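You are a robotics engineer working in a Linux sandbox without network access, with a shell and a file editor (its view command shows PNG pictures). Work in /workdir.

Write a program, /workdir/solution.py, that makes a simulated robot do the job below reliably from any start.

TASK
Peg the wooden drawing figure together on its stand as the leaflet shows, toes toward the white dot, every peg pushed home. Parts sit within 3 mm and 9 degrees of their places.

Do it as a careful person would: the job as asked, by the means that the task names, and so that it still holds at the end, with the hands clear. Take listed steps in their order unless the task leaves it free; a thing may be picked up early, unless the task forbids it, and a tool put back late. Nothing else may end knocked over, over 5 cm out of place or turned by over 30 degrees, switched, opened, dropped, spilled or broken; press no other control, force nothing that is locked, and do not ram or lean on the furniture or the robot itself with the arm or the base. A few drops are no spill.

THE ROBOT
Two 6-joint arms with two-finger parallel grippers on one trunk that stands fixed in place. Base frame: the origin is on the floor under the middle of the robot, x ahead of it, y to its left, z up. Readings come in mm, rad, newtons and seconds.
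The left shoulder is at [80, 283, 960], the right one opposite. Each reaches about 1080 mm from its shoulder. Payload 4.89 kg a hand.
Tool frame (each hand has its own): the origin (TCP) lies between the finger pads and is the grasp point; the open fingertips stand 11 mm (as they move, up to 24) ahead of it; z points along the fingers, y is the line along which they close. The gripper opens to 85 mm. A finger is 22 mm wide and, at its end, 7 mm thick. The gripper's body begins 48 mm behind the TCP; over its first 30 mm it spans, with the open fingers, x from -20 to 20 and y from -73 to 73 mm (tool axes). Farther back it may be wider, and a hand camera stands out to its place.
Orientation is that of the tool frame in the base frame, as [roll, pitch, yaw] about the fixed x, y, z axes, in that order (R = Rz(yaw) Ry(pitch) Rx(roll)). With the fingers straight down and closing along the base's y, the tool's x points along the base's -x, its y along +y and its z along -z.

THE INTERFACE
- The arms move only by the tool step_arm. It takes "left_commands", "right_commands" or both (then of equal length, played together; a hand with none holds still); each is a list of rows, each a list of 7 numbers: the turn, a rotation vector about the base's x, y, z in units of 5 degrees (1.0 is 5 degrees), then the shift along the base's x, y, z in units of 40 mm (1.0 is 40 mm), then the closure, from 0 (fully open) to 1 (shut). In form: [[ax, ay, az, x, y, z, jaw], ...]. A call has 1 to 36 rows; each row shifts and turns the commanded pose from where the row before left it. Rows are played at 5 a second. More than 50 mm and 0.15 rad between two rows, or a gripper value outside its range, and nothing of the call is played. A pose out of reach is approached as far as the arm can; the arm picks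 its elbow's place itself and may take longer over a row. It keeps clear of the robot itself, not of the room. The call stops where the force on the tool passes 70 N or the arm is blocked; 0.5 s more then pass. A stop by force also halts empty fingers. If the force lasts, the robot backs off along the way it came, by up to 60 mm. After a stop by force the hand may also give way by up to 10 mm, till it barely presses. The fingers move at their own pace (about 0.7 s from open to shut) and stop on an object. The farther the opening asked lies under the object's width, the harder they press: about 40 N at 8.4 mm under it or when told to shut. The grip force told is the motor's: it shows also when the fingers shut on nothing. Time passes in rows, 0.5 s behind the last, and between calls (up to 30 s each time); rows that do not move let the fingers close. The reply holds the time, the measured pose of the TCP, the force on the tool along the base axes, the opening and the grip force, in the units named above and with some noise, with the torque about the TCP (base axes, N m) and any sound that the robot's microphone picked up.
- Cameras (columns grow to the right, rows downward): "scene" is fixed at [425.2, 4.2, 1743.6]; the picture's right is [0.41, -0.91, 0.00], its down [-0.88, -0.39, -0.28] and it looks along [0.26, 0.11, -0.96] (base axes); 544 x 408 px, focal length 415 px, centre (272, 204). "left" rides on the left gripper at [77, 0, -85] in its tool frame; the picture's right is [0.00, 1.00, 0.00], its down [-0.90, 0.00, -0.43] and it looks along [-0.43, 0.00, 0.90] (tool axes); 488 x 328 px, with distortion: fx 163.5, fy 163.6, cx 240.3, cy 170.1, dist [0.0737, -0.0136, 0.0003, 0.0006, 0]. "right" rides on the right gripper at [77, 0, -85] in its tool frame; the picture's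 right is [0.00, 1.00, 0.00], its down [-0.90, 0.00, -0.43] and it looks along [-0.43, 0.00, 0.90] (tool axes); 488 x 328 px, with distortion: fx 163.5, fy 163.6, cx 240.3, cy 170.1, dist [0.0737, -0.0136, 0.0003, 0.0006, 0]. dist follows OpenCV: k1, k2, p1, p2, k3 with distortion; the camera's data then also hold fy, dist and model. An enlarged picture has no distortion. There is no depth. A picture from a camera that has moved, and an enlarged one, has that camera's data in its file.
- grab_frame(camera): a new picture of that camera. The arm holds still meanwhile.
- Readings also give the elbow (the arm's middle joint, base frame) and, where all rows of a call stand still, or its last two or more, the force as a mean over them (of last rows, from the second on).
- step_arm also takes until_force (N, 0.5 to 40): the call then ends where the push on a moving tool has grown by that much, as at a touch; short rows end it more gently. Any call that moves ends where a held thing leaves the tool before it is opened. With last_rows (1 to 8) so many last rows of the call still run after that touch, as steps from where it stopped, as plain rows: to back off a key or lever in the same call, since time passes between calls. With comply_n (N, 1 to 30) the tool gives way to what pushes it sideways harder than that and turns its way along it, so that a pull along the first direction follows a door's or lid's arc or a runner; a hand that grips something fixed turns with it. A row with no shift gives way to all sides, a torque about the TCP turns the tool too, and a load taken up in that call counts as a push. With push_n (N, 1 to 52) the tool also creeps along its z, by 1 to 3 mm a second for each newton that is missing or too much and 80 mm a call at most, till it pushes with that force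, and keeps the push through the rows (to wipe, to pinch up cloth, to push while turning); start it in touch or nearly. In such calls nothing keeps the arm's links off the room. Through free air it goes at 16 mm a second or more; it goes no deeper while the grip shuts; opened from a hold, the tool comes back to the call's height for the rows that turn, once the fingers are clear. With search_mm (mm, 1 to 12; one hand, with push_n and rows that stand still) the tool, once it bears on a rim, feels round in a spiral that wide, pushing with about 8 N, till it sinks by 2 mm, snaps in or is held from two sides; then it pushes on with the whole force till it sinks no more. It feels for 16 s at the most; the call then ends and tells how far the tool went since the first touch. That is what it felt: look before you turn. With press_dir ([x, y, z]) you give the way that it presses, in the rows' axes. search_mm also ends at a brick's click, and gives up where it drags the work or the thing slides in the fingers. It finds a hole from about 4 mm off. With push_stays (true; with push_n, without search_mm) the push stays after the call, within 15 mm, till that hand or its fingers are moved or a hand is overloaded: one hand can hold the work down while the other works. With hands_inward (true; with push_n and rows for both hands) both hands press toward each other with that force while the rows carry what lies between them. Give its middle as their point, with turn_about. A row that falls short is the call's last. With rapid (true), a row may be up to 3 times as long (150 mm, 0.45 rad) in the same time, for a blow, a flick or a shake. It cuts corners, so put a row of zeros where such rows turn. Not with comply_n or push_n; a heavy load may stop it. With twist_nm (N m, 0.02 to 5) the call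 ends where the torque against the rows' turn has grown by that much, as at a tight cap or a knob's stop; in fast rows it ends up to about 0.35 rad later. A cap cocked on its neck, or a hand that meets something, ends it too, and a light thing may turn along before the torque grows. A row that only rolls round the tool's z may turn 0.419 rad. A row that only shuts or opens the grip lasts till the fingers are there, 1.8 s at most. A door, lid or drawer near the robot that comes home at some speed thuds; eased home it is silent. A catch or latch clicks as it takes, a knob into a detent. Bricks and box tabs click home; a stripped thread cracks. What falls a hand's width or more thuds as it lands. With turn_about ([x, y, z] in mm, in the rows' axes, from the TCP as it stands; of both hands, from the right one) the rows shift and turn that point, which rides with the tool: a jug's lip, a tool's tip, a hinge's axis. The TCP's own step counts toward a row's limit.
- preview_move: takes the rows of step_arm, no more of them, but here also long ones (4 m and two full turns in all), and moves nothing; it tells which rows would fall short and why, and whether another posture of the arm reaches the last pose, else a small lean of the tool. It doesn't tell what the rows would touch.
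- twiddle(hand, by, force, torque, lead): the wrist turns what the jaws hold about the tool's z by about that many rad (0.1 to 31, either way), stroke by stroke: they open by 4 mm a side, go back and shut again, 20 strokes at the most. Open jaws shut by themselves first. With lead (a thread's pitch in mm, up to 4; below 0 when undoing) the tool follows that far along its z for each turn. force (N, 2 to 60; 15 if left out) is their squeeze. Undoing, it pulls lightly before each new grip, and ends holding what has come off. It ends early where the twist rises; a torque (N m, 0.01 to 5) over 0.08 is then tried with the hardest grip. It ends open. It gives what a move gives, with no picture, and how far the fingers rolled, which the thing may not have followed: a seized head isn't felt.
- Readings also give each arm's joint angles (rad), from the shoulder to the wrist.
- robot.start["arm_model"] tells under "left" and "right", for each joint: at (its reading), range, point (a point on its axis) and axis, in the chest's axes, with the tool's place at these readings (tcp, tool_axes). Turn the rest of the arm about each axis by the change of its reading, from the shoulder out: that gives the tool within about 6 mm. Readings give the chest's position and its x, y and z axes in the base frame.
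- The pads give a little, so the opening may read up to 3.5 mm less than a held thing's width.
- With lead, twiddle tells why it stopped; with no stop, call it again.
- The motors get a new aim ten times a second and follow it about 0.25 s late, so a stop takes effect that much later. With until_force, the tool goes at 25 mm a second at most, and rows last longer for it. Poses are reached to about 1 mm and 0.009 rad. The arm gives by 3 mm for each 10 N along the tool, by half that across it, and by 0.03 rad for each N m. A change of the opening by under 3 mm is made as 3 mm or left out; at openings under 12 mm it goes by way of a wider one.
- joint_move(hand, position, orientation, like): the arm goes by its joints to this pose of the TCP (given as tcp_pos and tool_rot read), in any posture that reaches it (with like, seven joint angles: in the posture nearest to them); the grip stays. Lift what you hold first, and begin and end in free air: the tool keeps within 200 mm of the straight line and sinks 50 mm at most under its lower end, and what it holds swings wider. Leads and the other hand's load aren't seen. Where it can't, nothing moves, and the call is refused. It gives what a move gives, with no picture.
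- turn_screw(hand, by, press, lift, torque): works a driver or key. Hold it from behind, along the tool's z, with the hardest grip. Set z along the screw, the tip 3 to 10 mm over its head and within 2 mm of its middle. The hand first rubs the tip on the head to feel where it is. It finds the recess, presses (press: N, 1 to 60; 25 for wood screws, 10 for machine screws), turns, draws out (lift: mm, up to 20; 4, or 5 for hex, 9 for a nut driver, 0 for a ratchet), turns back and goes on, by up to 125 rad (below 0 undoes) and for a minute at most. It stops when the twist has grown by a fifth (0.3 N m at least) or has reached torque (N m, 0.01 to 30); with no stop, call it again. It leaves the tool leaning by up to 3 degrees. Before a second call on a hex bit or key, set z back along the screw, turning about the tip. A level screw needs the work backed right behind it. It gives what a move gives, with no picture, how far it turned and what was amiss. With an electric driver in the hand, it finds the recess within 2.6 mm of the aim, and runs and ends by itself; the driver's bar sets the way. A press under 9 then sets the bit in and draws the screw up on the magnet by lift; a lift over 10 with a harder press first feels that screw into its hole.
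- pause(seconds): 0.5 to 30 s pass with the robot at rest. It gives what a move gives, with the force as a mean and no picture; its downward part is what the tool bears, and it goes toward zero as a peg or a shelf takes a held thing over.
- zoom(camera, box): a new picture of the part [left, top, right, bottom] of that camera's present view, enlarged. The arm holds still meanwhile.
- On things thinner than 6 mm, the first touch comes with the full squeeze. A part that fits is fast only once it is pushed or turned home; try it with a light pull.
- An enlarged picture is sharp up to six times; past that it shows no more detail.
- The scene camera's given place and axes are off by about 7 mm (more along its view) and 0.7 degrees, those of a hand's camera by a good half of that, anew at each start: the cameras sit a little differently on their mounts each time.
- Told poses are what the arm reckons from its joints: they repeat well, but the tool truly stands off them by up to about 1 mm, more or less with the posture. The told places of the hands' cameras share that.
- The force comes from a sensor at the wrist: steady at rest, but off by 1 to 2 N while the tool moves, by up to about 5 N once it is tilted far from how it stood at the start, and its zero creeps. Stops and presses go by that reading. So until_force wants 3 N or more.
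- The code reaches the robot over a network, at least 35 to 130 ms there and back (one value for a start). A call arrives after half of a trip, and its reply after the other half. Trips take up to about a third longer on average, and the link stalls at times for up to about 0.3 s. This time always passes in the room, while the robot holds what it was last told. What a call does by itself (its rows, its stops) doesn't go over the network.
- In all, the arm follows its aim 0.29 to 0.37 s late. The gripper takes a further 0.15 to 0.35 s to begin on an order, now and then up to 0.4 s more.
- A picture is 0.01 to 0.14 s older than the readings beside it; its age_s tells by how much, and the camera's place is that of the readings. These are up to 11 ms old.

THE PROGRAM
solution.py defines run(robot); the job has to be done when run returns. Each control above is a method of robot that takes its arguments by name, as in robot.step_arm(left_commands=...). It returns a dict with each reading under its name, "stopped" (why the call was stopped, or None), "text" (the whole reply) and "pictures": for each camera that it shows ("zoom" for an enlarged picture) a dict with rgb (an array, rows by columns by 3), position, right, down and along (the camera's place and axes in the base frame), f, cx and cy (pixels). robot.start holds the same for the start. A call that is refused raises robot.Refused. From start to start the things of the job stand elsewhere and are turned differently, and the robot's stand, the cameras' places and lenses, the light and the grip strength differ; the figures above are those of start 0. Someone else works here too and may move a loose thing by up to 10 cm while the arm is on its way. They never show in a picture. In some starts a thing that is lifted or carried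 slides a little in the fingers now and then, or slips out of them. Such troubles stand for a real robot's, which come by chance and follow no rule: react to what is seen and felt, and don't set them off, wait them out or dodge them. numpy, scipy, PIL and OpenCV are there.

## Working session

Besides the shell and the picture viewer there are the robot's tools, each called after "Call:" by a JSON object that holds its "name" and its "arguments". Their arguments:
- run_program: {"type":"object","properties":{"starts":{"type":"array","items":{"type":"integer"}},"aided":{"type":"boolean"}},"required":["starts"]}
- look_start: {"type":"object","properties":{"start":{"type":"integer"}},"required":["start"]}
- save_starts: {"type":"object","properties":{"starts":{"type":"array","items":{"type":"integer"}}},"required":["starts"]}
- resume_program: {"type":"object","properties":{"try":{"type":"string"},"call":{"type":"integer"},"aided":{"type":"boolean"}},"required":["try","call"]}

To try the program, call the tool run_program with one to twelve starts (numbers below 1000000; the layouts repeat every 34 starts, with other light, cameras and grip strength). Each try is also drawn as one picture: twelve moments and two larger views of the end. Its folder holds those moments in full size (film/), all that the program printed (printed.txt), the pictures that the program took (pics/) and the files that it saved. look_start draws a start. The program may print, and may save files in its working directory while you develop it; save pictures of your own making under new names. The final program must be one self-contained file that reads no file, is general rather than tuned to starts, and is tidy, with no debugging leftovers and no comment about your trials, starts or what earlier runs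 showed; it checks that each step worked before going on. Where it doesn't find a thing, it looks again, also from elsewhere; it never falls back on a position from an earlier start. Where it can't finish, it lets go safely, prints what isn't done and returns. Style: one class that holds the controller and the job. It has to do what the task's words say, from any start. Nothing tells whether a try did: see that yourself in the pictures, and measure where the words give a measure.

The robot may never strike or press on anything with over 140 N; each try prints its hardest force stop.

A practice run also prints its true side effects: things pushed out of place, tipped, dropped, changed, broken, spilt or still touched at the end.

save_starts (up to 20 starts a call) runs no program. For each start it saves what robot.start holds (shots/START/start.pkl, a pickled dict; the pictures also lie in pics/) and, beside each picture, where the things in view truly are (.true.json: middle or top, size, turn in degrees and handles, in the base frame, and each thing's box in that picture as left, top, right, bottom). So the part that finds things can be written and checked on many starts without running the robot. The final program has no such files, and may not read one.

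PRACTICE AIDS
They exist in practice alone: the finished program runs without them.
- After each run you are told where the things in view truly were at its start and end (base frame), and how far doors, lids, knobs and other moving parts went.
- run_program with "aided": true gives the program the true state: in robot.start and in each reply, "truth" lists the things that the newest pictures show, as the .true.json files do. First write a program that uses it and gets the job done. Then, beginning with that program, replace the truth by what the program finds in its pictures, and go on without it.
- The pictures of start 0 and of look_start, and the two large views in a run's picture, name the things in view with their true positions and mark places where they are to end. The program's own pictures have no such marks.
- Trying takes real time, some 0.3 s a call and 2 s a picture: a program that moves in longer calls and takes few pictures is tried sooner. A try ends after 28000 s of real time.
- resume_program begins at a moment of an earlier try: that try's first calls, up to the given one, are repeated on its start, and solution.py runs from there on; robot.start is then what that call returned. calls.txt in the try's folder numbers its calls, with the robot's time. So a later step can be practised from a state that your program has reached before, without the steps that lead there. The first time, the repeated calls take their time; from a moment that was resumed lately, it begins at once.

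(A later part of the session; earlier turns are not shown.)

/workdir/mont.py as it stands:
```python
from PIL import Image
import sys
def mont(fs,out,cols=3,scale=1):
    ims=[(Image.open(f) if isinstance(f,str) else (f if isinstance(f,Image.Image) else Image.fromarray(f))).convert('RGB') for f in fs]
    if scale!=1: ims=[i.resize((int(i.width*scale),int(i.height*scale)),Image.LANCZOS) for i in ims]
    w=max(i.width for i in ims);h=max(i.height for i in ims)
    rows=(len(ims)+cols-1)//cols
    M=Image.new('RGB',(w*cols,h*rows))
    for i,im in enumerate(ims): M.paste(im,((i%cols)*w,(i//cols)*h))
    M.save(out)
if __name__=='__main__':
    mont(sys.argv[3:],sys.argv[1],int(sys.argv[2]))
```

```bash
cd /workdir && cat dev/p3_vision.py dev/exp.py dev/debug.py solution.py
```

```text
# ---------------------------------------------------------------- seeing

# For each paint: the range of its hue, in degrees of the plane of tints, and its least chroma.
HUES = {LIGHT: (54, 105, 0.25), BROWN: (33, 55, 0.28), RED: (-15, 9, 0.5), MAHOGANY: (9, 33, 0.17)}


def project(view, points):
    local = (points - view.T[:3, 3]) @ view.T[:3, :3]
    return local[..., :2] / np.maximum(local[..., 2:], 1) * view.f + view.centre


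def pixels_per_mm(view, p):
    return view.f / max((p - view.T[:3, 3]) @ view.T[:3, 2], 1)


def sample(image, pixels):
    pixels = pixels.astype(np.float32)
    return cv2.remap(image, pixels[..., 0], pixels[..., 1], cv2.INTER_LINEAR).astype(np.float32)


def plan_of(view, image, corner, size, height, cell):
    """The image as it falls on the level plane at height; rows run along x from corner, columns along y."""
    K = np.array([[view.f, 0, view.centre[0]], [0, view.f, view.centre[1]], [0, 0, 1]])
    H = K @ view.T[:3, :3].T @ np.stack([cell * Y, cell * X, np.append(corner, height) - view.T[:3, 3]], 1)
    plan = cv2.warpPerspective(image, H, (int(size[1]), int(size[0])), flags=cv2.INTER_LINEAR | cv2.WARP_INVERSE_MAP)
    plan[H[2, 0] * np.arange(size[1]) + H[2, 1] * np.arange(size[0])[:, None] + H[2, 2] < 1] = 0
    return plan


def ramp(value, none, full):
    return np.clip((value - none) / (full - none), 0, 1)


def tints(colours):
    """Logarithms of red over green and of green over blue."""
    logs = np.log(np.asarray(colours, np.float32) + 4)
    return logs[..., 0] - logs[..., 1], logs[..., 1] - logs[..., 2]


def looks_like(colours, paint):
    """How well colours go with a paint, from 0 to 1."""
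    colours = np.asarray(colours, np.float32)
    redness, yellowness = tints(colours)
    hue, chroma = np.degrees(np.arctan2(yellowness, redness)), np.hypot(redness, yellowness)
    low, high, vivid = HUES[paint]
    if paint == BROWN:
        high = high + 25 * ramp(colours[..., 0], 235, 250) * ramp(colours[..., 1], 235, 200)
    likeness = ramp(hue, low - 3, low + 3) * ramp(hue, high + 3, high - 3) * ramp(chroma, 0.6 * vivid, vivid)
    if paint == LIGHT:
        return np.maximum(likeness, 0.8 * ramp(colours[..., 1], 225, 245))
    return likeness


def hidden(points, eye, body, spare=None):
    """Which points the body hides from eye, its piece number spare left out."""
    back = inv(body.T)
    eye, rays = point(back, eye), (points - eye) @ back[:3, :3].T
    gone, directions = np.zeros(len(points), bool), unit(rays)
    for k, piece in enumerate(body.shape.pieces):
        if k == spare or piece.facing is not None:
            continue
        near = ~gone & (norm(cross(directions, piece.centre - eye)) < piece.radius)
        if near.any():
            rates = rays[near] @ piece.planes[:, :3].T + 1e-12
            crossings = -(piece.planes[:, :3] @ eye + piece.planes[:, 3] - 0.05) / rates
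            enter = np.where(rates < 0, crossings, 0).max(1)
            gone[near] = enter < np.where(rates > 0, crossings, 1).min(1, initial=1)
    return gone


def outline(body, view, others=(), spacing=3.5):
    """Points on the body's visible outlines, with their outward normals in the picture."""
    eye, rows = view.T[:3, 3], []
    scale, spot = pixels_per_mm(view, middle(body)), project(view, middle(body))
    if scale > view.f / 25 or norm(spot - spot.clip(0, view.free.shape[::-1])) > 2 * scale * body.shape.radius:
        return None
    for k, piece in enumerate(body.shape.pieces):
        corners = apply(body.T, piece.points)
        pixels = project(view, corners)
        a = cv2.convexHull(pixels.astype(np.float32), returnPoints=False)[:, 0]
        b = np.roll(a, -1)
        lengths = norm(pixels[b] - pixels[a]) + 1e-9
        run = np.cumsum(lengths)
        count = int(np.clip(run[-1] / spacing, 8, 160))
        at = (np.arange(count) + 0.5) * run[-1] / count
        side = np.searchsorted(run, at)
        a, b, share = a[side], b[side], ((run[side] - at) / lengths[side])[:, None]
        points = corners[a] * share + corners[b] * (1 - share)
        normals = unit((pixels[b] - pixels[a])[:, ::-1] * [1, -1])
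        keep = sample(view.free, project(view, points)[None])[0] > 0.99
        if piece.facing is not None:
            keep &= (piece.facing[a] @ body.T[:3, :3].T * unit(eye - points)).sum(1) > 0.15
            keep &= (piece.facing.mean(0) @ body.T[:3, :3].T * unit(eye - points)).sum(1) > 0.2
        if keep.any():
            keep[keep] = ~hidden(points[keep], eye, body, k if piece.facing is None else piece.owner)
        rows.append(np.c_[points, normals, np.tile([piece.paint, run[-1] / count, k], (count, 1))][keep])
    rows = np.concatenate(rows)
    rays = np.reshape([middle(other) for other in others], (-1, 3)) - eye
    for other, aside in zip(others, norm(cross(rays, unit(middle(body) - eye)))):
        if other is not body and len(rows) and aside < 1.2 * (other.shape.radius + body.shape.radius):
            rows = rows[~hidden(rows[:, :3], eye, other)]
    if len(rows) < 3:
        return None
    return SimpleNamespace(points=rows[:, :3], normals=rows[:, 3:5], paints=rows[:, 5].astype(int),
                           lengths=rows[:, 6] / scale, pieces=rows[:, 7].astype(int), scale=scale)


def find_edges(view, rim, reach):
    """For each outline point: how many pixels outward the likeliest edge lies, and how good it is."""
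    span = max(reach * rim.scale, 1.5)
    per_pixel = 2 if span < 10 else 1
    count = int(np.ceil((span + 2.5) * per_pixel))
    offsets = np.arange(-count, count + 1) / per_pixel
    pixels = project(view, rim.points)[:, None] + offsets[:, None] * rim.normals[:, None]
    tangents = rim.normals[:, None, ::-1] * [1, -1]
    colours = sum(sample(view.image, pixels + t * tangents) for t in (-1, 0, 1)) / 3
    change = colours[:, 3 * per_pixel:-per_pixel] - colours[:, per_pixel:-3 * per_pixel]
    inner, outer = colours[:, :-4 * per_pixel], colours[:, 4 * per_pixel:]
    offsets = offsets[2 * per_pixel:-2 * per_pixel]
    steep = norm(change)
    contrast = steep / (norm(inner + outer) / 2 + 40)
    score = contrast / (contrast + 0.1) * ramp(contrast, 0.015, 0.05)
    for paint in np.unique(rim.paints):
        rows = rim.paints == paint
        if paint in (DARK, WHITE):
            score[rows] *= (change[rows].sum(-1) > 0) == (paint == DARK)
        else:
            score[rows] *= (0.15 + 0.85 * looks_like(inner[rows], paint)) * (1 - 0.35 * looks_like(outer[rows], paint))
    score *= sample(view.free, pixels[:, 2 * per_pixel:-2 * per_pixel]) > 0.99
    score[:, 1:-1] *= (steep[:, 1:-1] >= steep[:, 2:]) & (steep[:, 1:-1] >= steep[:, :-2])
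    best = 1 + (score * np.exp(-0.5 * (offsets / span) ** 2))[:, 1:-1].argmax(1)
    rows = np.arange(len(best))
    before, peak, after = steep[rows, best - 1], steep[rows, best], steep[rows, best + 1]
    between = np.clip((after - before) / np.maximum(2 * peak - before - after, 1e-3) / 2, -0.5, 0.5)
    return offsets[best] + between / per_pixel, score[rows, best]


def leeway(turns, shifts, axes=np.eye(3)):
    """The weights of a prior that lets a pose turn (degrees) and shift (mm) so much about given axes."""
    blocks = np.kron(np.eye(2), axes)
    return blocks @ np.diag(np.r_[rad(np.ones(3) * turns), np.ones(3) * shifts] ** -2.0) @ blocks.T


def loosely(body, turns, shifts):
    """For fit: a body that may turn about its middle and shift."""
    return [body], leeway(turns, shifts), body.shape.centre


def fit(groups, views, reaches, others=(), mounts=()):
    """Moves bodies, and cameras on their mounts, till the outlines lie on the edges in the pictures.

    groups: (bodies that move as one, leeway, pivot in the first one's axes); a group may lie within an
    earlier one. mounts: (views that share an error, leeway in camera axes). reaches: how far edges are
    looked for, round by round.
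    """
    moving = list({id(body): body for bodies, _, _ in groups for body in bodies}.values())
    everything = moving + [other for other in others if not among(other, moving)]
    size = 6 * (len(groups) + len(mounts))
    prior, total = np.zeros((size, size)), np.zeros(size)
    for k, entry in enumerate([*groups, *mounts]):
        prior[6 * k:6 * k + 6, 6 * k:6 * k + 6] = entry[1]
    for reach in reaches:
        pivots = [point(bodies[0].T, pivot) for bodies, _, pivot in groups]
        slopes, misses, weights, widths = [], [], [], []
        for body, view in itertools.product(moving, views):
            rim = outline(body, view, everything)
            if rim is None:
                continue
            offsets, quality = find_edges(view, rim, reach)
            local = (rim.points - view.T[:3, 3]) @ view.T[:3, :3]
            push = np.c_[rim.normals, -(rim.normals * local[:, :2]).sum(1) / local[:, 2]] * view.f / local[:, 2:]
            outward = push @ view.T[:3, :3].T
            slope = np.zeros((len(local), size))
            for k, (bodies, _, _) in enumerate(groups):
                if among(body, bodies):
                    slope[:, 6 * k:6 * k + 6] = np.c_[cross(rim.points - pivots[k], outward), outward]
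            for k, (mounted, _) in enumerate(mounts, len(groups)):
                if among(view, mounted):
                    slope[:, 6 * k:6 * k + 6] = -np.c_[cross(local, push), push]
            slopes.append(slope)
            misses.append(offsets)
            weights.append(quality * rim.lengths / (1 + (0.3 * rim.scale) ** 2) / 3)
            widths.append(np.full(len(local), max(0.4 * reach * rim.scale, 0.8)))
        if not slopes:
            return
        slopes, misses, weights, widths = map(np.concatenate, (slopes, misses, weights, widths))
        step = np.zeros(size)
        for slack in (3, 2, 1.4, 1, 1, 1):
            trusted = slopes.T * weights / (1 + ((slopes @ step - misses) / (widths * slack)) ** 2) ** 2
            step = np.linalg.solve(trusted @ slopes + prior, trusted @ misses - prior @ total)
        total += step
        twists = step.reshape(-1, 6)
        for (bodies, _, _), pivot, twist in list(zip(groups, pivots, twists))[::-1]:
            motion = nudged(np.eye(4), twist, pivot)
            for body in bodies:
                body.T = motion @ body.T
        for (mounted, _), twist in zip(mounts, twists[len(groups):]):
            for view in mounted:
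                view.T = view.T @ nudged(np.eye(4), twist, ORIGIN)


def evidence(body, views, others=(), within=0.35):
    """Per view: the length of the body's outline that lies on a fitting edge, and that is in sight."""
    found = np.zeros((len(views), 2))
    for k, view in enumerate(views):
        rim = outline(body, view, others)
        if rim is not None:
            width = max(within * rim.scale, 1.0)
            offsets, quality = find_edges(view, rim, 2 * width / rim.scale)
            found[k] = rim.lengths @ (ramp(quality, 0.08, 0.35) * ramp(np.abs(offsets), 1.5 * width, 0.5 * width)), rim.lengths.sum()
    return found


def match(body, views, others=(), within=0.35):
    """The share of the body's outline that the pictures bear out."""
    met, seen = evidence(body, views, others, within).sum(0)
    return met / (seen + 5)


def find_stand(view, region, height, cell=2.0):
    """The stand where the picture shows a brown disc with a white dot, or None."""
    size = ((region[1] - region[0]) / cell).astype(int)
    plan = plan_of(view, view.image, region[0], size, height, cell).astype(np.float32)
    free = (plan_of(view, view.free, region[0], size, height, cell) > 0).astype(np.float32)
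    redness = np.clip(tints(plan)[0], 0, 0.45) * free
    radii = norm(grid(*[np.arange(-40, 41) * cell] * 2)).reshape(81, 81)
    means, shares = [], []
    for mask in (radii < 55, (radii > 66) & (radii < 80)):
        kernel = (mask / mask.sum()).astype(np.float32)
        shares.append(cv2.filter2D(free, -1, kernel, borderType=cv2.BORDER_CONSTANT))
        means.append(cv2.filter2D(redness, -1, kernel, borderType=cv2.BORDER_CONSTANT) / (shares[-1] + 0.02))
    score = (means[0] - means[1]) * (shares[0] > 0.6) * (shares[1] > 0.4)
    if score.max() < 0.12:
        return None
    centre = np.array(np.unravel_index(score.argmax(), score.shape))
    angles = rad(np.arange(0, 360, 2))
    ring = centre + 48 / cell * bearing(angles)[:, :2]
    blue = cv2.GaussianBlur(plan[..., 2], (0, 0), 3 / cell)
    dot = angles[sample(blue, ring[None, :, ::-1])[0].argmax()]
    stand = thing("stand", shift(np.append(region[0] + centre * cell, height)) @ spin((dot - np.pi / 2) * Z))
    fit([loosely(stand, [0.3, 0.3, 10], 15)], [view], (8, 6, 4, 3, 2, 1))
    return stand if match(stand, [view], within=0.8) > 0.45 else None


def camera_pose(picture):
    axes = np.stack([picture["right"], picture["down"], picture["along"]], 1)
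    return frame(Rotation.from_matrix(axes).as_matrix(), picture["position"])


def stitch(tiles, gains):
    """One evenly exposed view out of enlarged pictures that a camera took from one place."""
    f = tiles[0]["f"]
    boxes = np.array([(np.array([(0, 0), tile["rgb"].shape[1::-1]]) - [tile["cx"], tile["cy"]]) * f / tile["f"]
                      for tile in tiles])
    corner = boxes[:, 0].min(0)
    size = tuple(np.round(boxes[:, 1].max(0) - corner).astype(int).tolist())
    total, weight = np.zeros(size[::-1] + (3,), np.float32), np.zeros(size[::-1], np.float32)
    exposures = []
    for tile, box in zip(tiles, boxes):
        scale = f / tile["f"]
        warp = np.c_[np.eye(2) * scale, box[0] - corner + (scale - 1) / 2]
        rgb = cv2.GaussianBlur(tile["rgb"].astype(np.float32), (0, 0), 0.6)
        rgb = cv2.warpAffine(rgb, warp, size, borderMode=cv2.BORDER_REPLICATE)
        inward = np.minimum.outer(*[np.minimum(np.arange(n), np.arange(n)[::-1]) for n in tile["rgb"].shape[:2]])
        share = cv2.warpAffine(inward.astype(np.float32), warp, size)
        both = (share > 1) & (weight > 1) & (rgb[..., 2] < 200)
        exposures.append(np.median((total[both, 2] / weight[both] + 2) / (rgb[both, 2] + 2)) if both.any() else 1)
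        total += rgb * (exposures[-1] * share)[..., None]
        weight += share
    image = total * gains.astype(np.float32) / np.maximum(weight * np.median(exposures), 1e-3)[..., None]
    free = cv2.erode((weight > 0).astype(np.uint8), np.ones((3, 3)), borderType=cv2.BORDER_CONSTANT, borderValue=0)
    return SimpleNamespace(T=camera_pose(tiles[0]), f=f, centre=-corner - 0.5, free=free,
                           image=(image + 0.5).clip(0, 255).astype(np.uint8))


def blank_out(view, centres, radii):
    """Marks what the balls hide as not free to see."""
    for centre, radius in zip(centres, radii + 0.4):
        ray = centre - view.T[:3, 3]
        if norm(ray) > radius + 15:
            ring = ray + (CIRCLE @ swing(Z, unit(ray))[:3, :3].T) * radius / np.sqrt(1 - (radius / norm(ray)) ** 2)
            ring = ring[unit(ring) @ view.T[:3, 2] > 0.1]
            if len(ring) > 2:
                polygon = cv2.convexHull(project(view, view.T[:3, 3] + ring).round().astype(np.int32))
                cv2.fillConvexPoly(view.free, polygon, 0)


from debug import *
sys.path.insert(0,'/workdir')
from mont import mont
def off(A,B): return np.r_[np.degrees(turn_between(A,B)),B[:3,3]-A[:3,3]]
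def local(A,B): M=inv(A)@B; return np.r_[np.degrees(turn_between(np.eye(4),M)),M[:3,3]]
def tilt(T): return int(np.degrees(np.arccos(np.clip(T[2,2],-1,1))))
def fm(v,n=1): return '['+' '.join(f'{x:.{n}f}' for x in np.ravel(v))+']'
def describe(g):
    if g is None or not np.isfinite(g.cost): return 'none'
    H=g.hold; lean=np.degrees(np.arccos(np.clip(-H.tool[2,2],-1,1))); c=point(inv(H.tool),H.contact)
    return f'{g.part.kind} at{fm(middle(g.part),0)} t{tilt(g.part.T)}>{tilt(g.target)} {g.hand[0]}{lean:.0f}/w{H.width:.0f}/d{fingertip(H.width)-c[2]:.0f}/x{c[0]:.0f}={g.cost:.1f}'
COUNT=[0]
def say(b,*a): print(f"{b.robot.n} t{b.readings['time']:.0f}",*a,file=open('log.txt','a'))
def pic(b,tag,views,bodies,centre,r=42):
    os.makedirs('dbg',exist_ok=True)
    ims=[draw(v,bodies,b.bodies(),crop=(centre,r,300)) for v in views]
    cv2.imwrite(f'dbg/{b.robot.n:04d}_{tag}.jpg',np.concatenate(ims,1)[...,::-1])
def log(b,what,*a):
    if what in('grip','detour'): say(b,what.upper(),describe(a[0]))
    elif what in('look','held'):
        part,view,m,T0=a; say(b,' ',what,f'{m:.2f}',fm(local(T0,part.T)),*([f'gap {b.gap(view.hand)}'] if what=='held' else [])); pic(b,what,[view],[part],middle(part))
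    elif what in('sight','depth','seat'):
        g,views=a[:2]; S=b.socket(g); extra=[fm(p,0) for p in a[2]] if what=='sight' else [x if not isinstance(x,float) else round(x,2) for x in a[2:]]
        if what=='depth': extra.append(fm(b.readings[g.hand+'_force']))
        say(b,' ',what,fm(local(S,g.part.T)),*extra); pic(b,what,views,b.figure+[g.part],S[:3,3]+6*S[:3,2])
        if what=='seat' or os.path.exists('/workdir/KEEP'): P(open(f'dbg/{b.robot.n:04d}_{what}.pkl','wb')).dump(([pack(v) for v in views],b.figure,g.part))
    else: say(b,' ',what,*[round(x,2) if isinstance(x,float) else x for x in a])
Builder.log=log
def drive(b,steps=99):
    import traceback
    for k,v in dict(last_seen=[],doubted=ORIGIN,figure_in_doubt=False,grip=None).items():
        if not hasattr(b,k): setattr(b,k,v)
    n=0
    while b.next_step() and steps>0:
        steps-=1
        try: b.add(*b.next_step())
        except Setback as e:
            say(b,'SETBACK',e); n+=1
            if n>5: break
            b.recover()
        checkpoint(b,f'{b.robot.n}')
        if b.figure_in_doubt: say(b,'DOUBT'); break
    for h in SIDE: b.travel(h,PARKED)
    print('placed',len(b.figure)-1,'setbacks',n)
"""dev harness: records the calls, draws overlays"""
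import os, sys, time, pickle
os.environ['OMP_NUM_THREADS']=os.environ['OPENBLAS_NUM_THREADS']='1'
import numpy as np, cv2
import core
from core import *
cv2.setNumThreads(1)
np.set_printoptions(suppress=True,precision=2,linewidth=170)
def draw(view,bodies,others=(),scale=1,crop=None,reach=None):
    im=view.image.copy(); im[view.free==0]=(im[view.free==0]*.6+[60,0,60]).astype(np.uint8)
    o=np.zeros(2)
    if crop is not None:
        c=project(view,crop[0][None])[0]; h=crop[1]*pixels_per_mm(view,crop[0]); scale=crop[2]/2/h; o=c-h
    im=cv2.warpAffine(im,np.c_[np.eye(2)*scale,-o*scale],(crop[2],crop[2]) if crop is not None else (int(im.shape[1]*scale),int(im.shape[0]*scale)),flags=cv2.INTER_CUBIC)
    for b in bodies:
        rim=outline(b,view,list(bodies)+list(others))
        if rim is None: continue
        off,ql=find_edges(view,rim,max(.7,2/rim.scale)); good=(ql>.15)&(abs(off)<max(1,.35*rim.scale))
        for p,g in zip((project(view,rim.points)-o)*scale,good): cv2.circle(im,(int(p[0]*16),int(p[1]*16)),12,(0,255,255) if g else (255,0,255),-1,cv2.LINE_AA,4)
    return im
def pack(view):
    d=dict(vars(view)); d['image']=cv2.imencode('.png',view.image)[1]; d['free']=cv2.imencode('.png',view.free)[1]; return d
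def unpack(d):
    v=SimpleNamespace(**d); v.image=cv2.imdecode(d['image'],-1); v.free=cv2.imdecode(d['free'],-1); return v
class Counted:
    """robot wrapper: counts the calls, logs them"""
    def __init__(s,robot,n=0): s.r=robot; s.n=n; s.start=robot.start; s.Refused=robot.Refused; s.log=open('calls.log','a')
    def __getattr__(s,k):
        f=getattr(s.r,k)
        def g(**kw):
            s.n+=1; r=f(**kw)
            if k!='zoom': print(s.n,k,{a:(len(v) if a.endswith('commands') else v) for a,v in kw.items()},r.get('time'),r.get('stopped'),file=s.log,flush=True)
            return r
        return g
class P(pickle.Pickler):
    def persistent_id(s,o):
        for k,v in KIT.items():
            if o is v: return k
class U(pickle.Unpickler):
    def persistent_load(s,k): return KIT[k]
def checkpoint(b,tag):
    d={k:v for k,v in vars(b).items() if k!='robot'}
    P(open(f'ck_{tag}.pkl','wb')).dump((d,b.robot.n if b.robot else 0)); print('ck',tag,b.robot.n,file=open('ck.txt','a'))
def restore(robot,path,cls=None):
    d,n=U(open(path,'rb')).load(); b=(cls or Builder).__new__(cls or Builder); vars(b).update(d)
    b.robot=Counted(robot,n) if robot else None
    return b
import sys; sys.path.insert(0,'/workdir/dev')
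from exp import *
def run(robot):
    b=restore(robot,'/workdir/runs/011_start1/ck_survey.pkl')
    b.furniture,b.clutter=find_clutter([unpack(v) for v in pickle.load(open('/workdir/runs/011_start1/survey.pkl','rb'))['views']],b.board)
    drive(b)
```

```bash
cd /workdir && cat dev/p6_plan.py && sed -n 1,158p dev/p2_arm.py
```

```text
    # ------------------------------------------------------------ choosing grips

    def site(self, part, pose, way_out=Z, without=(), extra=()):
        """A place to take the part from or to bring it to; it comes and goes along way_out."""
        if part.shape.fold == 0 and abs(pose[2, 2]) < 0.98:
            pose = pose @ spin(np.arctan2(pose[2, 1], pose[2, 0]) * Z)
        return SimpleNamespace(poses=pose @ part.shape.turns, way_out=way_out,
                               room=self.room(without=[part, *without], extra=extra))

    def reach_costs(self, hand, holds, site):
        """For each hold: what it costs to have the part so at the site (inf: it can't be done), and in which turn."""
        tools = (site.poses[None] @ holds.tool[:, None]).reshape(-1, 4, 4)
        widths = np.repeat(np.ceil(holds.width / 2) * 2 - 1, len(site.poses))
        stages = [(0, 0, PLAY), (0, 0, 0), (BACK_OFF, 0, PLAY), (0, LIFT, 0), (12, 0, PLAY), (28, 0, PLAY), (0, 10, 0)]
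        least, slack, first = np.full(len(tools), 10.0), np.full(len(tools), 1.0), inverse(hand, tools)[0]
        for back, lift, play in stages:
            rows = np.flatnonzero(least > TIGHT)
            q, left = inverse(hand, shift(lift * site.way_out) @ tools[rows] @ shift(-back * Z))
            slack[rows] = np.minimum(slack[rows], left)
            least[rows] *= (left > 0.03) & (np.abs(q - first[rows]).max(1) < 0.7)
            for width in np.unique(widths[rows]):
                some = (least[rows] > TIGHT) & (widths[rows] == width)
                if some.any():
                    least[rows[some]] = np.minimum(least[rows[some]], self.clearance(
                        hand, q[some], min(width + play, OPEN), site.room, enough=10.0))
        costs = np.where(least > TIGHT, 3 / np.maximum(least, TIGHT) + ramp(slack, 0.3, 0), np.inf).reshape(-1, len(site.poses))
        return costs.min(1), site.poses[costs.argmin(1)]

    def best_grip(self, part, source, target, holds=None):
        """The cheapest grip in which one hand can take the part at the source, if any, and leave it at the target."""
        best = SimpleNamespace(part=part, cost=np.inf)
        for first, hand in itertools.product(range(0, len(HOLDS[part.kind]), 60), SIDE):
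            some = (holds[hand] if holds else HOLDS[part.kind])[first:first + 60]
            some = some[some.cost + 0.9 < best.cost]
            picks, sources = self.reach_costs(hand, some, source) if source else (0 * some.cost, some.tool)
            rows = np.flatnonzero(some.cost + picks + 0.4 < best.cost)
            places, targets = self.reach_costs(hand, some[rows], target)
            totals = some.cost[rows] + picks[rows] + places
            if totals.min(initial=np.inf) < best.cost:
                k = totals.argmin()
                best = SimpleNamespace(part=part, cost=totals[k], hand=hand, hold=some[rows[k]], site=target,
                                       source=sources[rows[k]], target=targets[k])
        return best

    def usable_holds(self, part, site, most=90):
        """For each hand, a choice of the holds in which it can have the part at the site."""
        usable = {}
        for hand in SIDE:
            holds = HOLDS[part.kind].copy()
            holds.cost += np.concatenate([self.reach_costs(hand, holds[k:k + 200], site)[0] for k in range(0, len(holds), 200)])
            order = np.argsort(holds.cost + self.random.uniform(0, 1.5, len(holds)))[:most]
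            usable[hand] = holds[order[np.isfinite(holds.cost[order])]]
        return usable

    def resting_places(self, part):
        """Poses in which the part could be laid down clear of everything, without end; handy ones come oftener."""
        spots = apply(self.board, grid(np.arange(-140, 111, 10), np.arange(-350, 351, 10), [0]))
        points = np.concatenate([apply(body.T, body.shape.skin) for body in self.bodies() if body is not part])
        space = cKDTree(points[:, :2]).query(spots[:, :2])[0] - 0.6 * part.shape.radius
        odds = np.clip(space, 0, 40) ** 2 * np.exp(-norm(spots - [700, self.board[1, 3], self.table]) / 150) + 1e-9
        tree, rests = cKDTree(points), [up for up in part.shape.rests if up[2] > -0.9]
        while True:
            up = rests[self.random.integers(len(rests))]
            pose = spin(self.random.uniform(0, 2 * np.pi) * Z) @ swing(up, Z) @ shift(-part.shape.centre)
            spot = spots[self.random.choice(len(spots), p=odds / odds.sum())]
            pose = shift(spot - apply(pose, part.shape.corners)[:, 2].min() * Z) @ pose
            yield pose, tree.query(apply(pose, part.shape.skin))[0].min()

    def plan_rest(self, part, source, holds, target=None):
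        """A grip that lays the part down somewhere else, if possible so that it can go on from there to the target."""
        onward = self.usable_holds(part, target) if target else None
        options = []
        for tried, (pose, space) in enumerate(self.resting_places(part)):
            if tried > 150 or sum(cost < 20 for cost, _, _ in options) > 5:
                break
            if space > 10:
                rest = self.site(part, pose)
                grip = self.best_grip(part, source, rest, holds)
                if np.isfinite(grip.cost):
                    later = self.best_grip(part, rest, target, onward).cost if target else 0
                    wobbly = 0.12 * part.shape.radius * (pose[2, 2] > 0.99 and part.kind != "foot")
                    options.append((grip.cost + min(later, 40) + wobbly + 30 / space, tried, grip))
        return min(options)[2] if options else None

    def plan_detour(self, part, target):
        """A grip that gets the part, or one that is in its way, into a better place."""
        source = self.site(part, part.T)
        holds = self.usable_holds(part, source)
        grip = self.plan_rest(part, source, holds, target) if any(map(len, holds.values())) else None
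        neighbours = sorted((other for other in self.loose if other is not part), key=lambda other: norm(middle(other) - middle(part)))
        for count, other in enumerate(neighbours[:3], 1):
            if grip is None and any(map(len, self.usable_holds(part, self.site(part, part.T, without=neighbours[:count])).values())):
                source = self.site(other, other.T)
                grip = self.plan_rest(other, source, self.usable_holds(other, source))
        return grip

    def open_sockets(self, kind, parent):
        """Where on the figure parts of a kind are still missing: (the parts that take the pegs, the pose)."""
        parents = [body for body in self.figure if body.kind == parent]
        if kind == "pelvis":
            tops = sorted((point(body.T, body.shape.sockets[0][:3, 3]) for body in parents), key=lambda top: top @ self.stand.T[:3, 0])
            x = unit(tops[1] - tops[0])
            y = unit(cross(self.stand.T[:3, 2], x))
            sockets = [(parents, frame(np.stack([x, y, cross(x, y)], 1), np.mean(tops, 0)))]
        else:
            numbers = (1, 2) if kind == "upper arm" else (0, 1) if kind == "foot" else (0,)
            sockets = [([body], body.T @ body.shape.sockets[k]) for body in parents for k in numbers]
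        return [(bodies, T) for bodies, T in sockets
                if all(norm(body.T[:3, 3] - T[:3, 3]) > 10 for body in self.figure if body.kind == kind)]

    def choose(self, kind, parent):
        """The part of this kind to take next, its socket and the grip, such that its twin gets in, too."""
        parts, sockets = [part for part in self.loose if part.kind == kind], self.open_sockets(kind, parent)
        sources, options = [self.site(part, part.T) for part in parts], []
        for (i, part), (j, (parents, socket)) in itertools.product(enumerate(parts), enumerate(sockets)):
            target = self.site(part, socket, socket[:3, 2])
            grip = self.best_grip(part, sources[i], target)
            grip.parents, grip.socket, grip.site, later = parents, socket, target, 0
            if len(parts) == len(sockets) == 2 and np.isfinite(grip.cost):
                twin, other = parts[1 - i], sockets[1 - j][1]
                later = self.best_grip(twin, sources[1 - i], self.site(twin, other, other[:3, 2], extra=[thing(kind, socket)])).cost
            options.append((min(grip.cost, 60) + min(later, 20), len(options), grip))
        return min(options)[2]
# ---------------------------------------------------------------- the arms

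SIDE = {"left": 1.0, "right": -1.0}
OTHER = {"left": "right", "right": "left"}
OPEN = 85.3                                     # the widest opening of the fingers
JOINT_LOW = np.array([-2.0, -1.2, 0.3, -1.05, 0.33, -2.97])
JOINT_HIGH = np.array([2.0, 1.8, 2.7, 4.66, 2.81, 2.97])
PARKED = np.array([-0.5, -0.15, 1.75, 1.6, np.pi / 2, -0.5])
CAMERA = frame(np.array([[0, 1, 0], [-0.902, 0, -0.4317], [-0.4317, 0, 0.902]]).T, [77, 0, -85])


def forward(hand, q):
    """The tool's pose, and the links as (from, to, radius), for joint angles (..., 6)."""
    s = SIDE[hand]
    out = bearing(-s * q[..., 0])
    across = s * cross(out, Z)
    lift, bend, pitch, wrist, roll = (a[..., None] for a in (
        q[..., 1], q[..., 1] + q[..., 2], q[..., 1] + q[..., 2] - q[..., 3], q[..., 4], s * q[..., 5]))
    shoulder = np.array([60, 420 * s, 960.0]) + 0 * out
    elbow = shoulder + 425 * (np.sin(lift) * out + np.cos(lift) * Z)
    cuff = elbow + 392 * (np.sin(bend) * out + np.cos(bend) * Z)
    link = np.cos(pitch) * out - np.sin(pitch) * Z
    knuckle = cuff + 134 * across
    centre = knuckle + 100 * link
    z = np.cos(wrist) * across - s * np.sin(wrist) * cross(across, link)
    x = -np.cos(roll) * link + np.sin(roll) * cross(z, link)
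    tool = frame(np.stack([x, cross(z, x), z], -1), centre + 242 * z)
    links = [(shoulder + 138 * across, elbow + 138 * across, 68, 6), (elbow, cuff, 52, 8),
             (cuff - 20 * across, knuckle, 48, 4), (knuckle - 25 * link, centre, 48, 4),
             (centre - 25 * z, centre + 95 * z, 47, 4)]
    return tool, links


def inverse(hand, tool):
    """Joint angles for tool poses (..., 4, 4), and how far they stay from their limits (< 0: no)."""
    s = SIDE[hand]
    x, z = tool[..., :3, 0], tool[..., :3, 2]
    centre = tool[..., :3, 3] - 242 * z - [60, 420 * s, 960]
    reach = np.sqrt(np.maximum(centre[..., 0] ** 2 + centre[..., 1] ** 2 - 134 ** 2, 1))
    azimuth = np.arctan2(centre[..., 1], centre[..., 0]) + s * np.arctan2(134, reach)
    out = bearing(azimuth)
    left = cross(Z, out)
    link = unit(cross(z, left))
    pitch = np.arctan2(-link[..., 2], (link * out).sum(-1))
    ahead, up = reach - 100 * np.cos(pitch), centre[..., 2] + 100 * np.sin(pitch)
    bend = np.arccos(np.clip((ahead ** 2 + up ** 2 - 425 ** 2 - 392 ** 2) / (2 * 425 * 392), -1, 1))
    lift = np.arctan2(ahead, up) - np.arctan2(392 * np.sin(bend), 425 + 392 * np.cos(bend))
    q = np.stack([-s * azimuth, lift, bend, (lift + bend - pitch + 1.335) % (2 * np.pi) - 1.335,
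                  np.arccos(np.clip(-s * (z * left).sum(-1), -1, 1)),
                  s * np.arctan2((cross(link, x) * z).sum(-1), -(link * x).sum(-1))], -1)
    return q, np.minimum(q - JOINT_LOW, JOINT_HIGH - q).min(-1)


def fingertip(gap):
    """How far the fingertips stand ahead of the TCP."""
    return np.sqrt(58.5 ** 2 - (gap / 2 - 5.5) ** 2) - 34.4


@functools.lru_cache(64)
def gripper_balls(gap):
    """Balls (x, y, z, radius) that fill the gripper, in the tool's axes."""
    half, tip = gap / 2, fingertip(gap)
    elbow = np.array([half + 23, tip - 50])
    crank = np.array([64 - 4 * (1 - gap / OPEN), -86 + 23 * (1 - gap / OPEN)])
    side = [grid((-10.5, -5, 0, 5, 10.5), (half + 0.5, half + 6.5), [tip - 0.5], [0.5]),
            grid((-7.5, -2.5, 2.5, 7.5), [half + 3.6], tip - np.arange(3.6, 38, 5), [3.6]),
            grid((-4, 4), [half + 6.5], tip - np.array([20, 27, 34]), [5.5]),
            grid((-9, 0, 9), (half + 7, half + 19), [tip - 46], [9.5]),
            *[grid((-7, 7), [y], [z], [11]) for y, z in np.linspace(elbow, crank, 4)[1:]],
            grid([0], (14, 38), (-68, -85), [22])]
    body = [[0, 0, -118, 45], [-42, 0, -112, 26], [50, 0, -108, 13], [83, 0, -97, 25]]
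    return np.concatenate(side + [balls * [1, -1, 1, 1] for balls in side] + [body])


def arm_balls(hand, q, gap, load=None):
    """Centres (..., m, 3) and radii (m) of balls that fill the arm, its gripper and the points load."""
    tool, links = forward(hand, q)
    balls = gripper_balls(gap)
    if load is not None:
        balls = np.concatenate([balls, np.c_[load, np.ones(len(load))]])
    centres = [apply(tool, balls[:, :3])] + [np.moveaxis(np.linspace(a, b, n), 0, -2) for a, b, _, n in links]
    return np.concatenate(centres, -2), np.concatenate([balls[:, 3]] + [[r] * n for _, _, r, n in links])


def sight_clearance(eye, points, centres, radii):
    """By how much the lines from eye (..., 3) to points (n, 3) pass the balls: (..., n)."""
    rays, offsets = points - eye[..., None, :], centres - eye[..., None, :]
    lengths = (rays ** 2).sum(-1)[..., None]
    dots = rays @ np.swapaxes(offsets, -1, -2)
    along = np.clip(dots / lengths, 0, 1)
    squares = (offsets ** 2).sum(-1)[..., None, :] - 2 * along * dots + along ** 2 * lengths
    return (np.sqrt(np.maximum(squares, 0)) - radii).min(-1, initial=1e3)


def ball_gaps(centres, radii, fixed, fixed_radii):
    """The least gap between each set of balls (n, m, 3) and the fixed balls."""
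    keep = fixed_radii > 3
    fixed, fixed_radii = fixed[keep], fixed_radii[keep]
    squares = (centres ** 2).sum(-1)[..., None] - 2 * centres @ fixed.T + (fixed ** 2).sum(-1)
    return (np.sqrt(np.maximum(squares, 0)) - radii[:, None] - fixed_radii).min((1, 2), initial=1e3)


def make_cloud(points, cell=10.0):
    """Points to keep clear of: all of them, a few of them, and a map of how far they are at the least."""
    corner = points.min(0) - 100
    empty = np.ones(((points.max(0) + 100 - corner) / cell).astype(int), bool)
    empty[tuple(((points - corner) / cell).astype(int).T)] = False
    return SimpleNamespace(fine=cKDTree(points, compact_nodes=False), coarse=cKDTree(thinned(points, 4), compact_nodes=False),
                           corner=corner, cell=cell, distances=cell * (ndimage.distance_transform_edt(empty) - 1.74))


def cloud_gaps(cloud, centres, radii, enough):
    """The least gap, up to enough (n), between each set of balls (n, m, 3) and the cloud."""
    cells = ((centres - cloud.corner) / cloud.cell).astype(int).clip(0, np.array(cloud.distances.shape) - 1)
    at_least = cloud.distances[cells[..., 0], cells[..., 1], cells[..., 2]] - radii
    for low, high, tree, slack in ((27, 70, cloud.coarse, 2), (6, 27, cloud.coarse, 1.5), (0, 6, cloud.fine, 0)):
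        rows, balls = np.nonzero((at_least < enough[:, None]) & (enough > -3)[:, None] & (radii > low) & (radii <= high))
        bound = high + slack + max(enough.max(), 1)
        np.minimum.at(enough, rows, tree.query(centres[rows, balls], distance_upper_bound=bound)[0] - radii[balls] - slack)
    return enough


def ways_to_hold(shape):
    """Poses of the tool, in a part's own axes, in which the pads grip it; with width and cost, the best first."""
    holds = []
    for centre, closing, cost in shape.grips:
        endwise = closing[2] > 0.9
        down = Y if endwise else unit(closing * closing[2] - Z)
        if endwise:
            leans = np.arange(0, 360 / shape.fold, 30) if shape.fold else [0]
        else:
            leans = np.arange(-135 if shape.fold == 1 else 0, 136, 7.5 if shape.fold == 2 else 15)
        for lean, depth, aside in grid(leans, (2.5, 5, 11, 18), (-7, 0, 7)):
            z = point(spin(rad(lean) * closing), down)
            axes = np.stack([cross(closing, z), closing, z], 1)
            skin = (shape.skin - centre) @ axes + [aside, 0, -depth]
            beyond = np.maximum(np.abs(skin[:, 0]) - 11, skin[:, 2])
            pinched, nearby = skin[(beyond < -0.5) & (skin[:, 2] > -37)], skin[beyond < 2.5]
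            width, mid = np.ptp(pinched[:, 1]), (pinched[:, 1].min() + pinched[:, 1].max()) / 2
            sides = [pinched[s * (pinched[:, 1] - mid) > width / 2 - 0.5][:, ::2] for s in (-1, 1)]
            flare = np.ptp(nearby[:, 1]) - width
            if width > OPEN - 6 or flare > 1.2 or norm(sides[0][:, None] - sides[1]).min() > 0.15 * width + 1:
                continue
            tool = frame(axes, centre + axes @ [-aside, mid, depth - fingertip(width)])
            balls = gripper_balls(round(width) + 7)
            balls = balls[balls[:, 3] > 4]
            if (norm(apply(inv(tool), shape.skin[::3])[:, None] - balls[:, :3]) - balls[:, 3]).min() > 2:
                contact = centre + axes @ ([-aside, mid, depth] + np.insert(np.concatenate(sides).mean(0), 1, 0))
                price = (cost + 0.06 * abs(aside) + 3 / depth + flare + 0.02 * norm(contact - shape.centre)
                         + 0.3 * (lean / 90) ** 2 * (not endwise))
                holds += [(tool @ spin(turn * Z), width, contact, price) for turn in (0, np.pi)]
    layout = [("tool", float, (4, 4)), ("width", float), ("contact", float, 3), ("cost", float)]
    return np.array(sorted(holds, key=lambda hold: hold[3]), layout).view(np.recarray)


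HOLDS = {kind: ways_to_hold(KIT[kind]) for kind, _, _ in STEPS}
```

```bash
cd /workdir && awk '$1>=740' runs/017_start1/log.txt | cut -c1-200 | head -60; ls runs/017_start1/dbg | awk -F_ '$1>=740' | tr '\n' ' '; cat runs/017_start1/ck.txt | tr '\n' ' '
```

```text
745 t865   held 0.87 [0.9 0.5 -0.0 0.4 0.0 -0.5] gap 24.8
758 t881   sight [0.3 -0.3 0.2 -0.1 0.3 17.7] [72 77 55 65] [11 18 56 64]
763 t883   sight [0.2 -0.4 0.3 -0.1 0.3 17.8] [70 77 56 65 57 65] [11 17 54 62 56 64]
772 t896   sight [0.3 -0.7 0.6 -0.1 0.3 17.8] [71 77 56 65 56 65 44 47] [11 20 59 68 61 69 48 58]
783 t904   depth [-0.2 0.4 0.1 0.1 -0.1 -0.6] None -0.09 [-1.4 0.8 3.9]
792 t911   seat [-0.5 -0.0 -0.0 -0.1 -0.3 0.0] 0.92
792 t911 GRIP beret at[829 279 754] t0>0 l0/w35/d5/x-0=1.4
800 t928   look 0.86 [0.1 -0.0 0.0 0.2 -0.3 -0.3]
815 t948   held 0.53 [0.0 0.4 0.0 0.3 -0.5 0.4] gap 34.4
826 t958   sight [-1.0 0.6 -0.0 -0.7 -0.1 15.9] [44 91 22 73] [40 48 94 102]
831 t962   sight [-3.9 -4.5 0.3 -0.4 -0.6 17.2] [33 92 40 74 38 74] [40 49 94 102 93 102]
840 t980   sight [-3.7 -4.9 0.4 -0.3 -0.7 17.2] [33 91 40 74 40 73 14 81] [40 49 94 102 94 102 95 102]
851 t991   depth [1.1 2.1 -0.1 0.2 -0.6 7.2] stopped in row 7 (left hand): the force on the tool changed by as much as was asked; the commanded pose now lies on the row's line, as far along as the too
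865 t1013   sight [2.6 8.4 0.3 1.2 2.0 15.6] [53 89 19 72] [43 51 96 103]
870 t1017   sight [3.1 8.3 0.1 1.1 1.9 15.7] [53 89 22 72 21 71] [43 51 97 103 97 103]
878 t1034   sight [3.3 8.2 -0.1 1.0 1.9 15.7] [55 89 21 71 20 71 15 82] [43 51 97 104 98 104 96 103]
878 t1034 SETBACK the beret and its hole cannot be made out
889 t1062   held 0.79 [-0.3 -0.3 0.2 -0.4 0.2 0.4] gap 34.4
898 t1077 GRIP beret at[809 62 750] t38>0 l0/w35/d5/x-7=2.0
903 t1084   look 0.94 [0.9 0.1 -0.1 -0.2 0.2 -0.0]
916 t1104   held 0.54 [0.5 0.4 -0.0 0.3 -0.2 0.2] gap 34.4
927 t1115   sight [-2.0 -1.5 0.3 -1.3 1.2 18.7] [32 94 30 58] [45 54 86 96]
932 t1119   sight [-3.4 -3.7 0.4 -1.2 1.1 18.3] [26 94 34 62 34 62] [45 53 84 96 84 96]
938 t1125   sight [-2.7 -4.6 0.3 -1.2 0.8 18.2] [21 93 33 60 34 61 60 98] [45 53 84 96 84 96 94 102]
949 t1137   depth [0.2 1.0 -0.2 -0.1 -0.4 5.1] stopped in row 8 (left hand): the force on the tool changed by as much as was asked; the commanded pose now lies on the row's line, as far along as the t
957 t1141   depth [-0.2 -0.2 0.3 0.5 -0.8 1.6] stopped in row 5 (left hand): the force on the tool changed by as much as was asked; the commanded pose now lies on the row's line, as far along as the t
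965 t1145   depth [0.1 0.0 -0.2 0.0 -0.6 1.6] stopped in row 3 (left hand): the force on the tool changed by as much as was asked; the commanded pose now lies on the row's line, as far along as the to
976 t1158   sight [0.9 4.5 0.4 -1.0 1.1 18.4] [39 89 16 53] [45 51 78 94]
983 t1171   sight [1.2 -1.1 0.1 -0.7 0.9 17.2] [32 92 18 54 57 97] [43 48 78 93 96 103]
988 t1176   sight [1.3 -1.1 0.0 -0.6 0.9 17.2] [33 92 18 54 56 97 53 97] [43 48 76 93 96 103 95 103]
999 t1188   depth [-0.0 -0.1 0.0 0.6 -0.7 1.7] stopped in row 10 (left hand): the force on the tool changed by as much as was asked; the commanded pose now lies on the row's line, as far along as the 
1007 t1192   depth [0.1 0.1 0.1 0.6 -0.7 1.7] stopped in row 3 (left hand): the force on the tool changed by as much as was asked; the commanded pose now lies on the row's line, as far along as the to
1015 t1196   depth [-0.0 0.0 0.1 -0.0 -0.4 1.7] stopped in row 3 (left hand): the force on the tool changed by as much as was asked; the commanded pose now lies on the row's line, as far along as the 
1026 t1209   sight [-2.7 2.3 0.6 0.3 0.3 17.6] [43 92 19 54] [44 50 79 94]
1033 t1219   sight [-1.2 0.4 0.6 0.2 0.1 17.5] [39 92 19 53 50 96] [43 49 80 94 96 103]
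1042 t1228   depth [-0.2 0.1 -0.0 1.0 -1.0 1.7] stopped in row 9 (left hand): the force on the tool changed by as much as was asked; the commanded pose now lies on the row's line, as far along as the 
1050 t1232   depth [-0.1 0.0 -0.0 0.3 -0.7 1.6] stopped in row 3 (left hand): the force on the tool changed by as much as was asked; the commanded pose now lies on the row's line, as far along as the 
1058 t1236   depth [0.1 -0.7 -0.0 0.2 -0.6 1.5] stopped in row 3 (left hand): the force on the tool changed by as much as was asked; the commanded pose now lies on the row's line, as far along as the 
1059 t1240 SETBACK the beret does not go into its hole
1068 t1255   held 0.80 [0.3 -0.5 -0.1 0.6 -0.1 -0.7] gap 34.4
1078 t1271 GRIP beret at[829 71 750] t39>1 l30/w35/d5/x0=1.7
1083 t1278   look 0.96 [0.0 0.1 -0.0 1.1 -0.2 0.3]
1097 t1299   held 0.77 [-0.1 -0.4 -0.0 -0.1 0.4 -0.1] gap 34.4
1108 t1308   sight [0.8 7.9 -0.1 -0.8 -1.2 18.3] [76 91 55 95] [0 0 92 102]
1115 t1314   sight [1.1 7.0 -0.1 -1.7 -1.1 18.4] [74 91 55 96 17 54] [0 0 91 100 93 98]
1126 t1322   depth [-0.3 -0.5 0.3 -1.7 0.7 7.6] stopped in row 6 (left hand): the force on the tool changed by as much as was asked; the commanded pose now lies on the row's line, as far along as the 
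1137 t1331   sight [2.9 -1.4 0.3 -0.4 0.3 16.9] [69 91 23 53] [0 0 91 94]
1144 t1341   sight [-1.5 -0.9 -0.4 -0.4 -0.3 16.9] [64 90 12 52 46 107] [0 0 91 93 85 105]
1155 t1352   depth [-0.2 -0.4 -0.5 -1.6 -0.1 7.2] stopped in row 7 (left hand): the force on the tool changed by as much as was asked; the commanded pose now lies on the row's line, as far along as th
1166 t1364   sight [2.2 1.9 -0.0 1.8 0.2 17.2] [75 91 16 51] [0 0 92 95]
1173 t1370   sight [-0.1 0.8 -0.3 1.8 0.1 17.3] [75 91 11 51 50 109] [0 0 92 95 91 107]
1184 t1382   depth [-0.3 -0.1 0.3 0.5 -0.2 10.9] stopped in row 4 (left hand): the force on the tool changed by as much as was asked; the commanded pose now lies on the row's line, as far along as the
1185 t1384 SETBACK the beret does not go into its hole
1194 t1396   held 0.88 [0.1 -1.7 0.1 -0.9 0.1 -0.4] gap 34.4
1204 t1412 GRIP beret at[885 50 754] t0>0 l15/w35/d5/x0=1.5
1209 t1419   look 0.96 [0.1 0.2 0.0 0.0 0.0 -0.2]
1224 t1439   held 0.57 [-0.0 0.8 0.1 0.5 -0.5 -0.2] gap 34.4
1238 t1460   sight [1.0 0.9 0.3 -0.4 1.0 17.0] [57 92 21 58] [17 26 97 103]
1243 t1465   sight [1.2 0.8 0.2 -0.3 1.1 16.9] [56 93 21 57 20 58] [17 26 97 103 98 103]
1250 t1480   sight [1.4 0.5 0.2 -0.4 1.1 16.9] [57 93 21 58 20 58 23 50] [17 26 101 107 102 107 90 96]
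0745_held.jpg 0758_sight.jpg 0763_sight.jpg 0772_sight.jpg 0783_depth.jpg 0792_seat.jpg 0792_seat.pkl 0800_look.jpg 0815_held.jpg 0826_sight.jpg 0831_sight.jpg 0840_sight.jpg 0851_depth.jpg 0865_sight.jpg 0870_sight.jpg 0878_sight.jpg 0889_held.jpg 0903_look.jpg 0916_held.jpg 0927_sight.jpg 0932_sight.jpg 0938_sight.jpg 0949_depth.jpg 0957_depth.jpg 0965_depth.jpg 0976_sight.jpg 0983_sight.jpg 0988_sight.jpg 0999_depth.jpg 1007_depth.jpg 1015_depth.jpg 1026_sight.jpg 1033_sight.jpg 1042_depth.jpg 1050_depth.jpg 1058_depth.jpg 1068_held.jpg 1083_look.jpg 1097_held.jpg 1108_sight.jpg 1115_sight.jpg 1126_depth.jpg 1137_sight.jpg 1144_sight.jpg 1155_depth.jpg 1166_sight.jpg 1173_sight.jpg 1184_depth.jpg 1194_held.jpg 1209_look.jpg 1224_held.jpg 1238_sight.jpg 1243_sight.jpg 1250_sight.jpg 1261_depth.jpg 1269_depth.jpg 1277_depth.jpg 1290_sight.jpg 1294_sight.jpg 1304_depth.jpg 1313_sight.jpg 1323_depth.jpg 1336_held.jpg 1340_held.jpg 1355_look.jpg 1370_held.jpg 1379_sight.jpg 1386_sight.jpg 1397_depth.jpg 1408_sight.jpg 1415_sight.jpg 1424_depth.jpg 1435_sight.jpg 1442_sight.jpg 1452_depth.jpg 1462_held.jpg 1476_look.jpg ck 223 223 ck 299 299 ck 351 351 ck 401 401 ck 453 453 ck 504 504 ck 558 558 ck 610 610 ck 673 673 ck 724 724 ck 792 792 ck 898 898 ck 1078 1078 ck 1204 1204 ck 1350 1350 ck 1472 1472 
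```

```bash
cd /workdir && cat mont.py; python3 -c "
import cv2,numpy as np
fs=['0840_sight','0938_sight','0965_depth','1015_depth']
ims=[cv2.imread(f'runs/017_start1/dbg/{f}.jpg') for f in fs]
W=1200
rows=[ims[0],ims[1],np.concatenate(ims[2:],1)]
cv2.imwrite('v.png',np.concatenate(rows,0))
"
```

```text
from PIL import Image
import sys
def mont(fs,out,cols=3,scale=1):
    ims=[(Image.open(f) if isinstance(f,str) else (f if isinstance(f,Image.Image) else Image.fromarray(f))).convert('RGB') for f in fs]
    if scale!=1: ims=[i.resize((int(i.width*scale),int(i.height*scale)),Image.LANCZOS) for i in ims]
    w=max(i.width for i in ims);h=max(i.height for i in ims)
    rows=(len(ims)+cols-1)//cols
    M=Image.new('RGB',(w*cols,h*rows))
    for i,im in enumerate(ims): M.paste(im,((i%cols)*w,(i//cols)*h))
    M.save(out)
if __name__=='__main__':
    mont(sys.argv[3:],sys.argv[1],int(sys.argv[2]))
```

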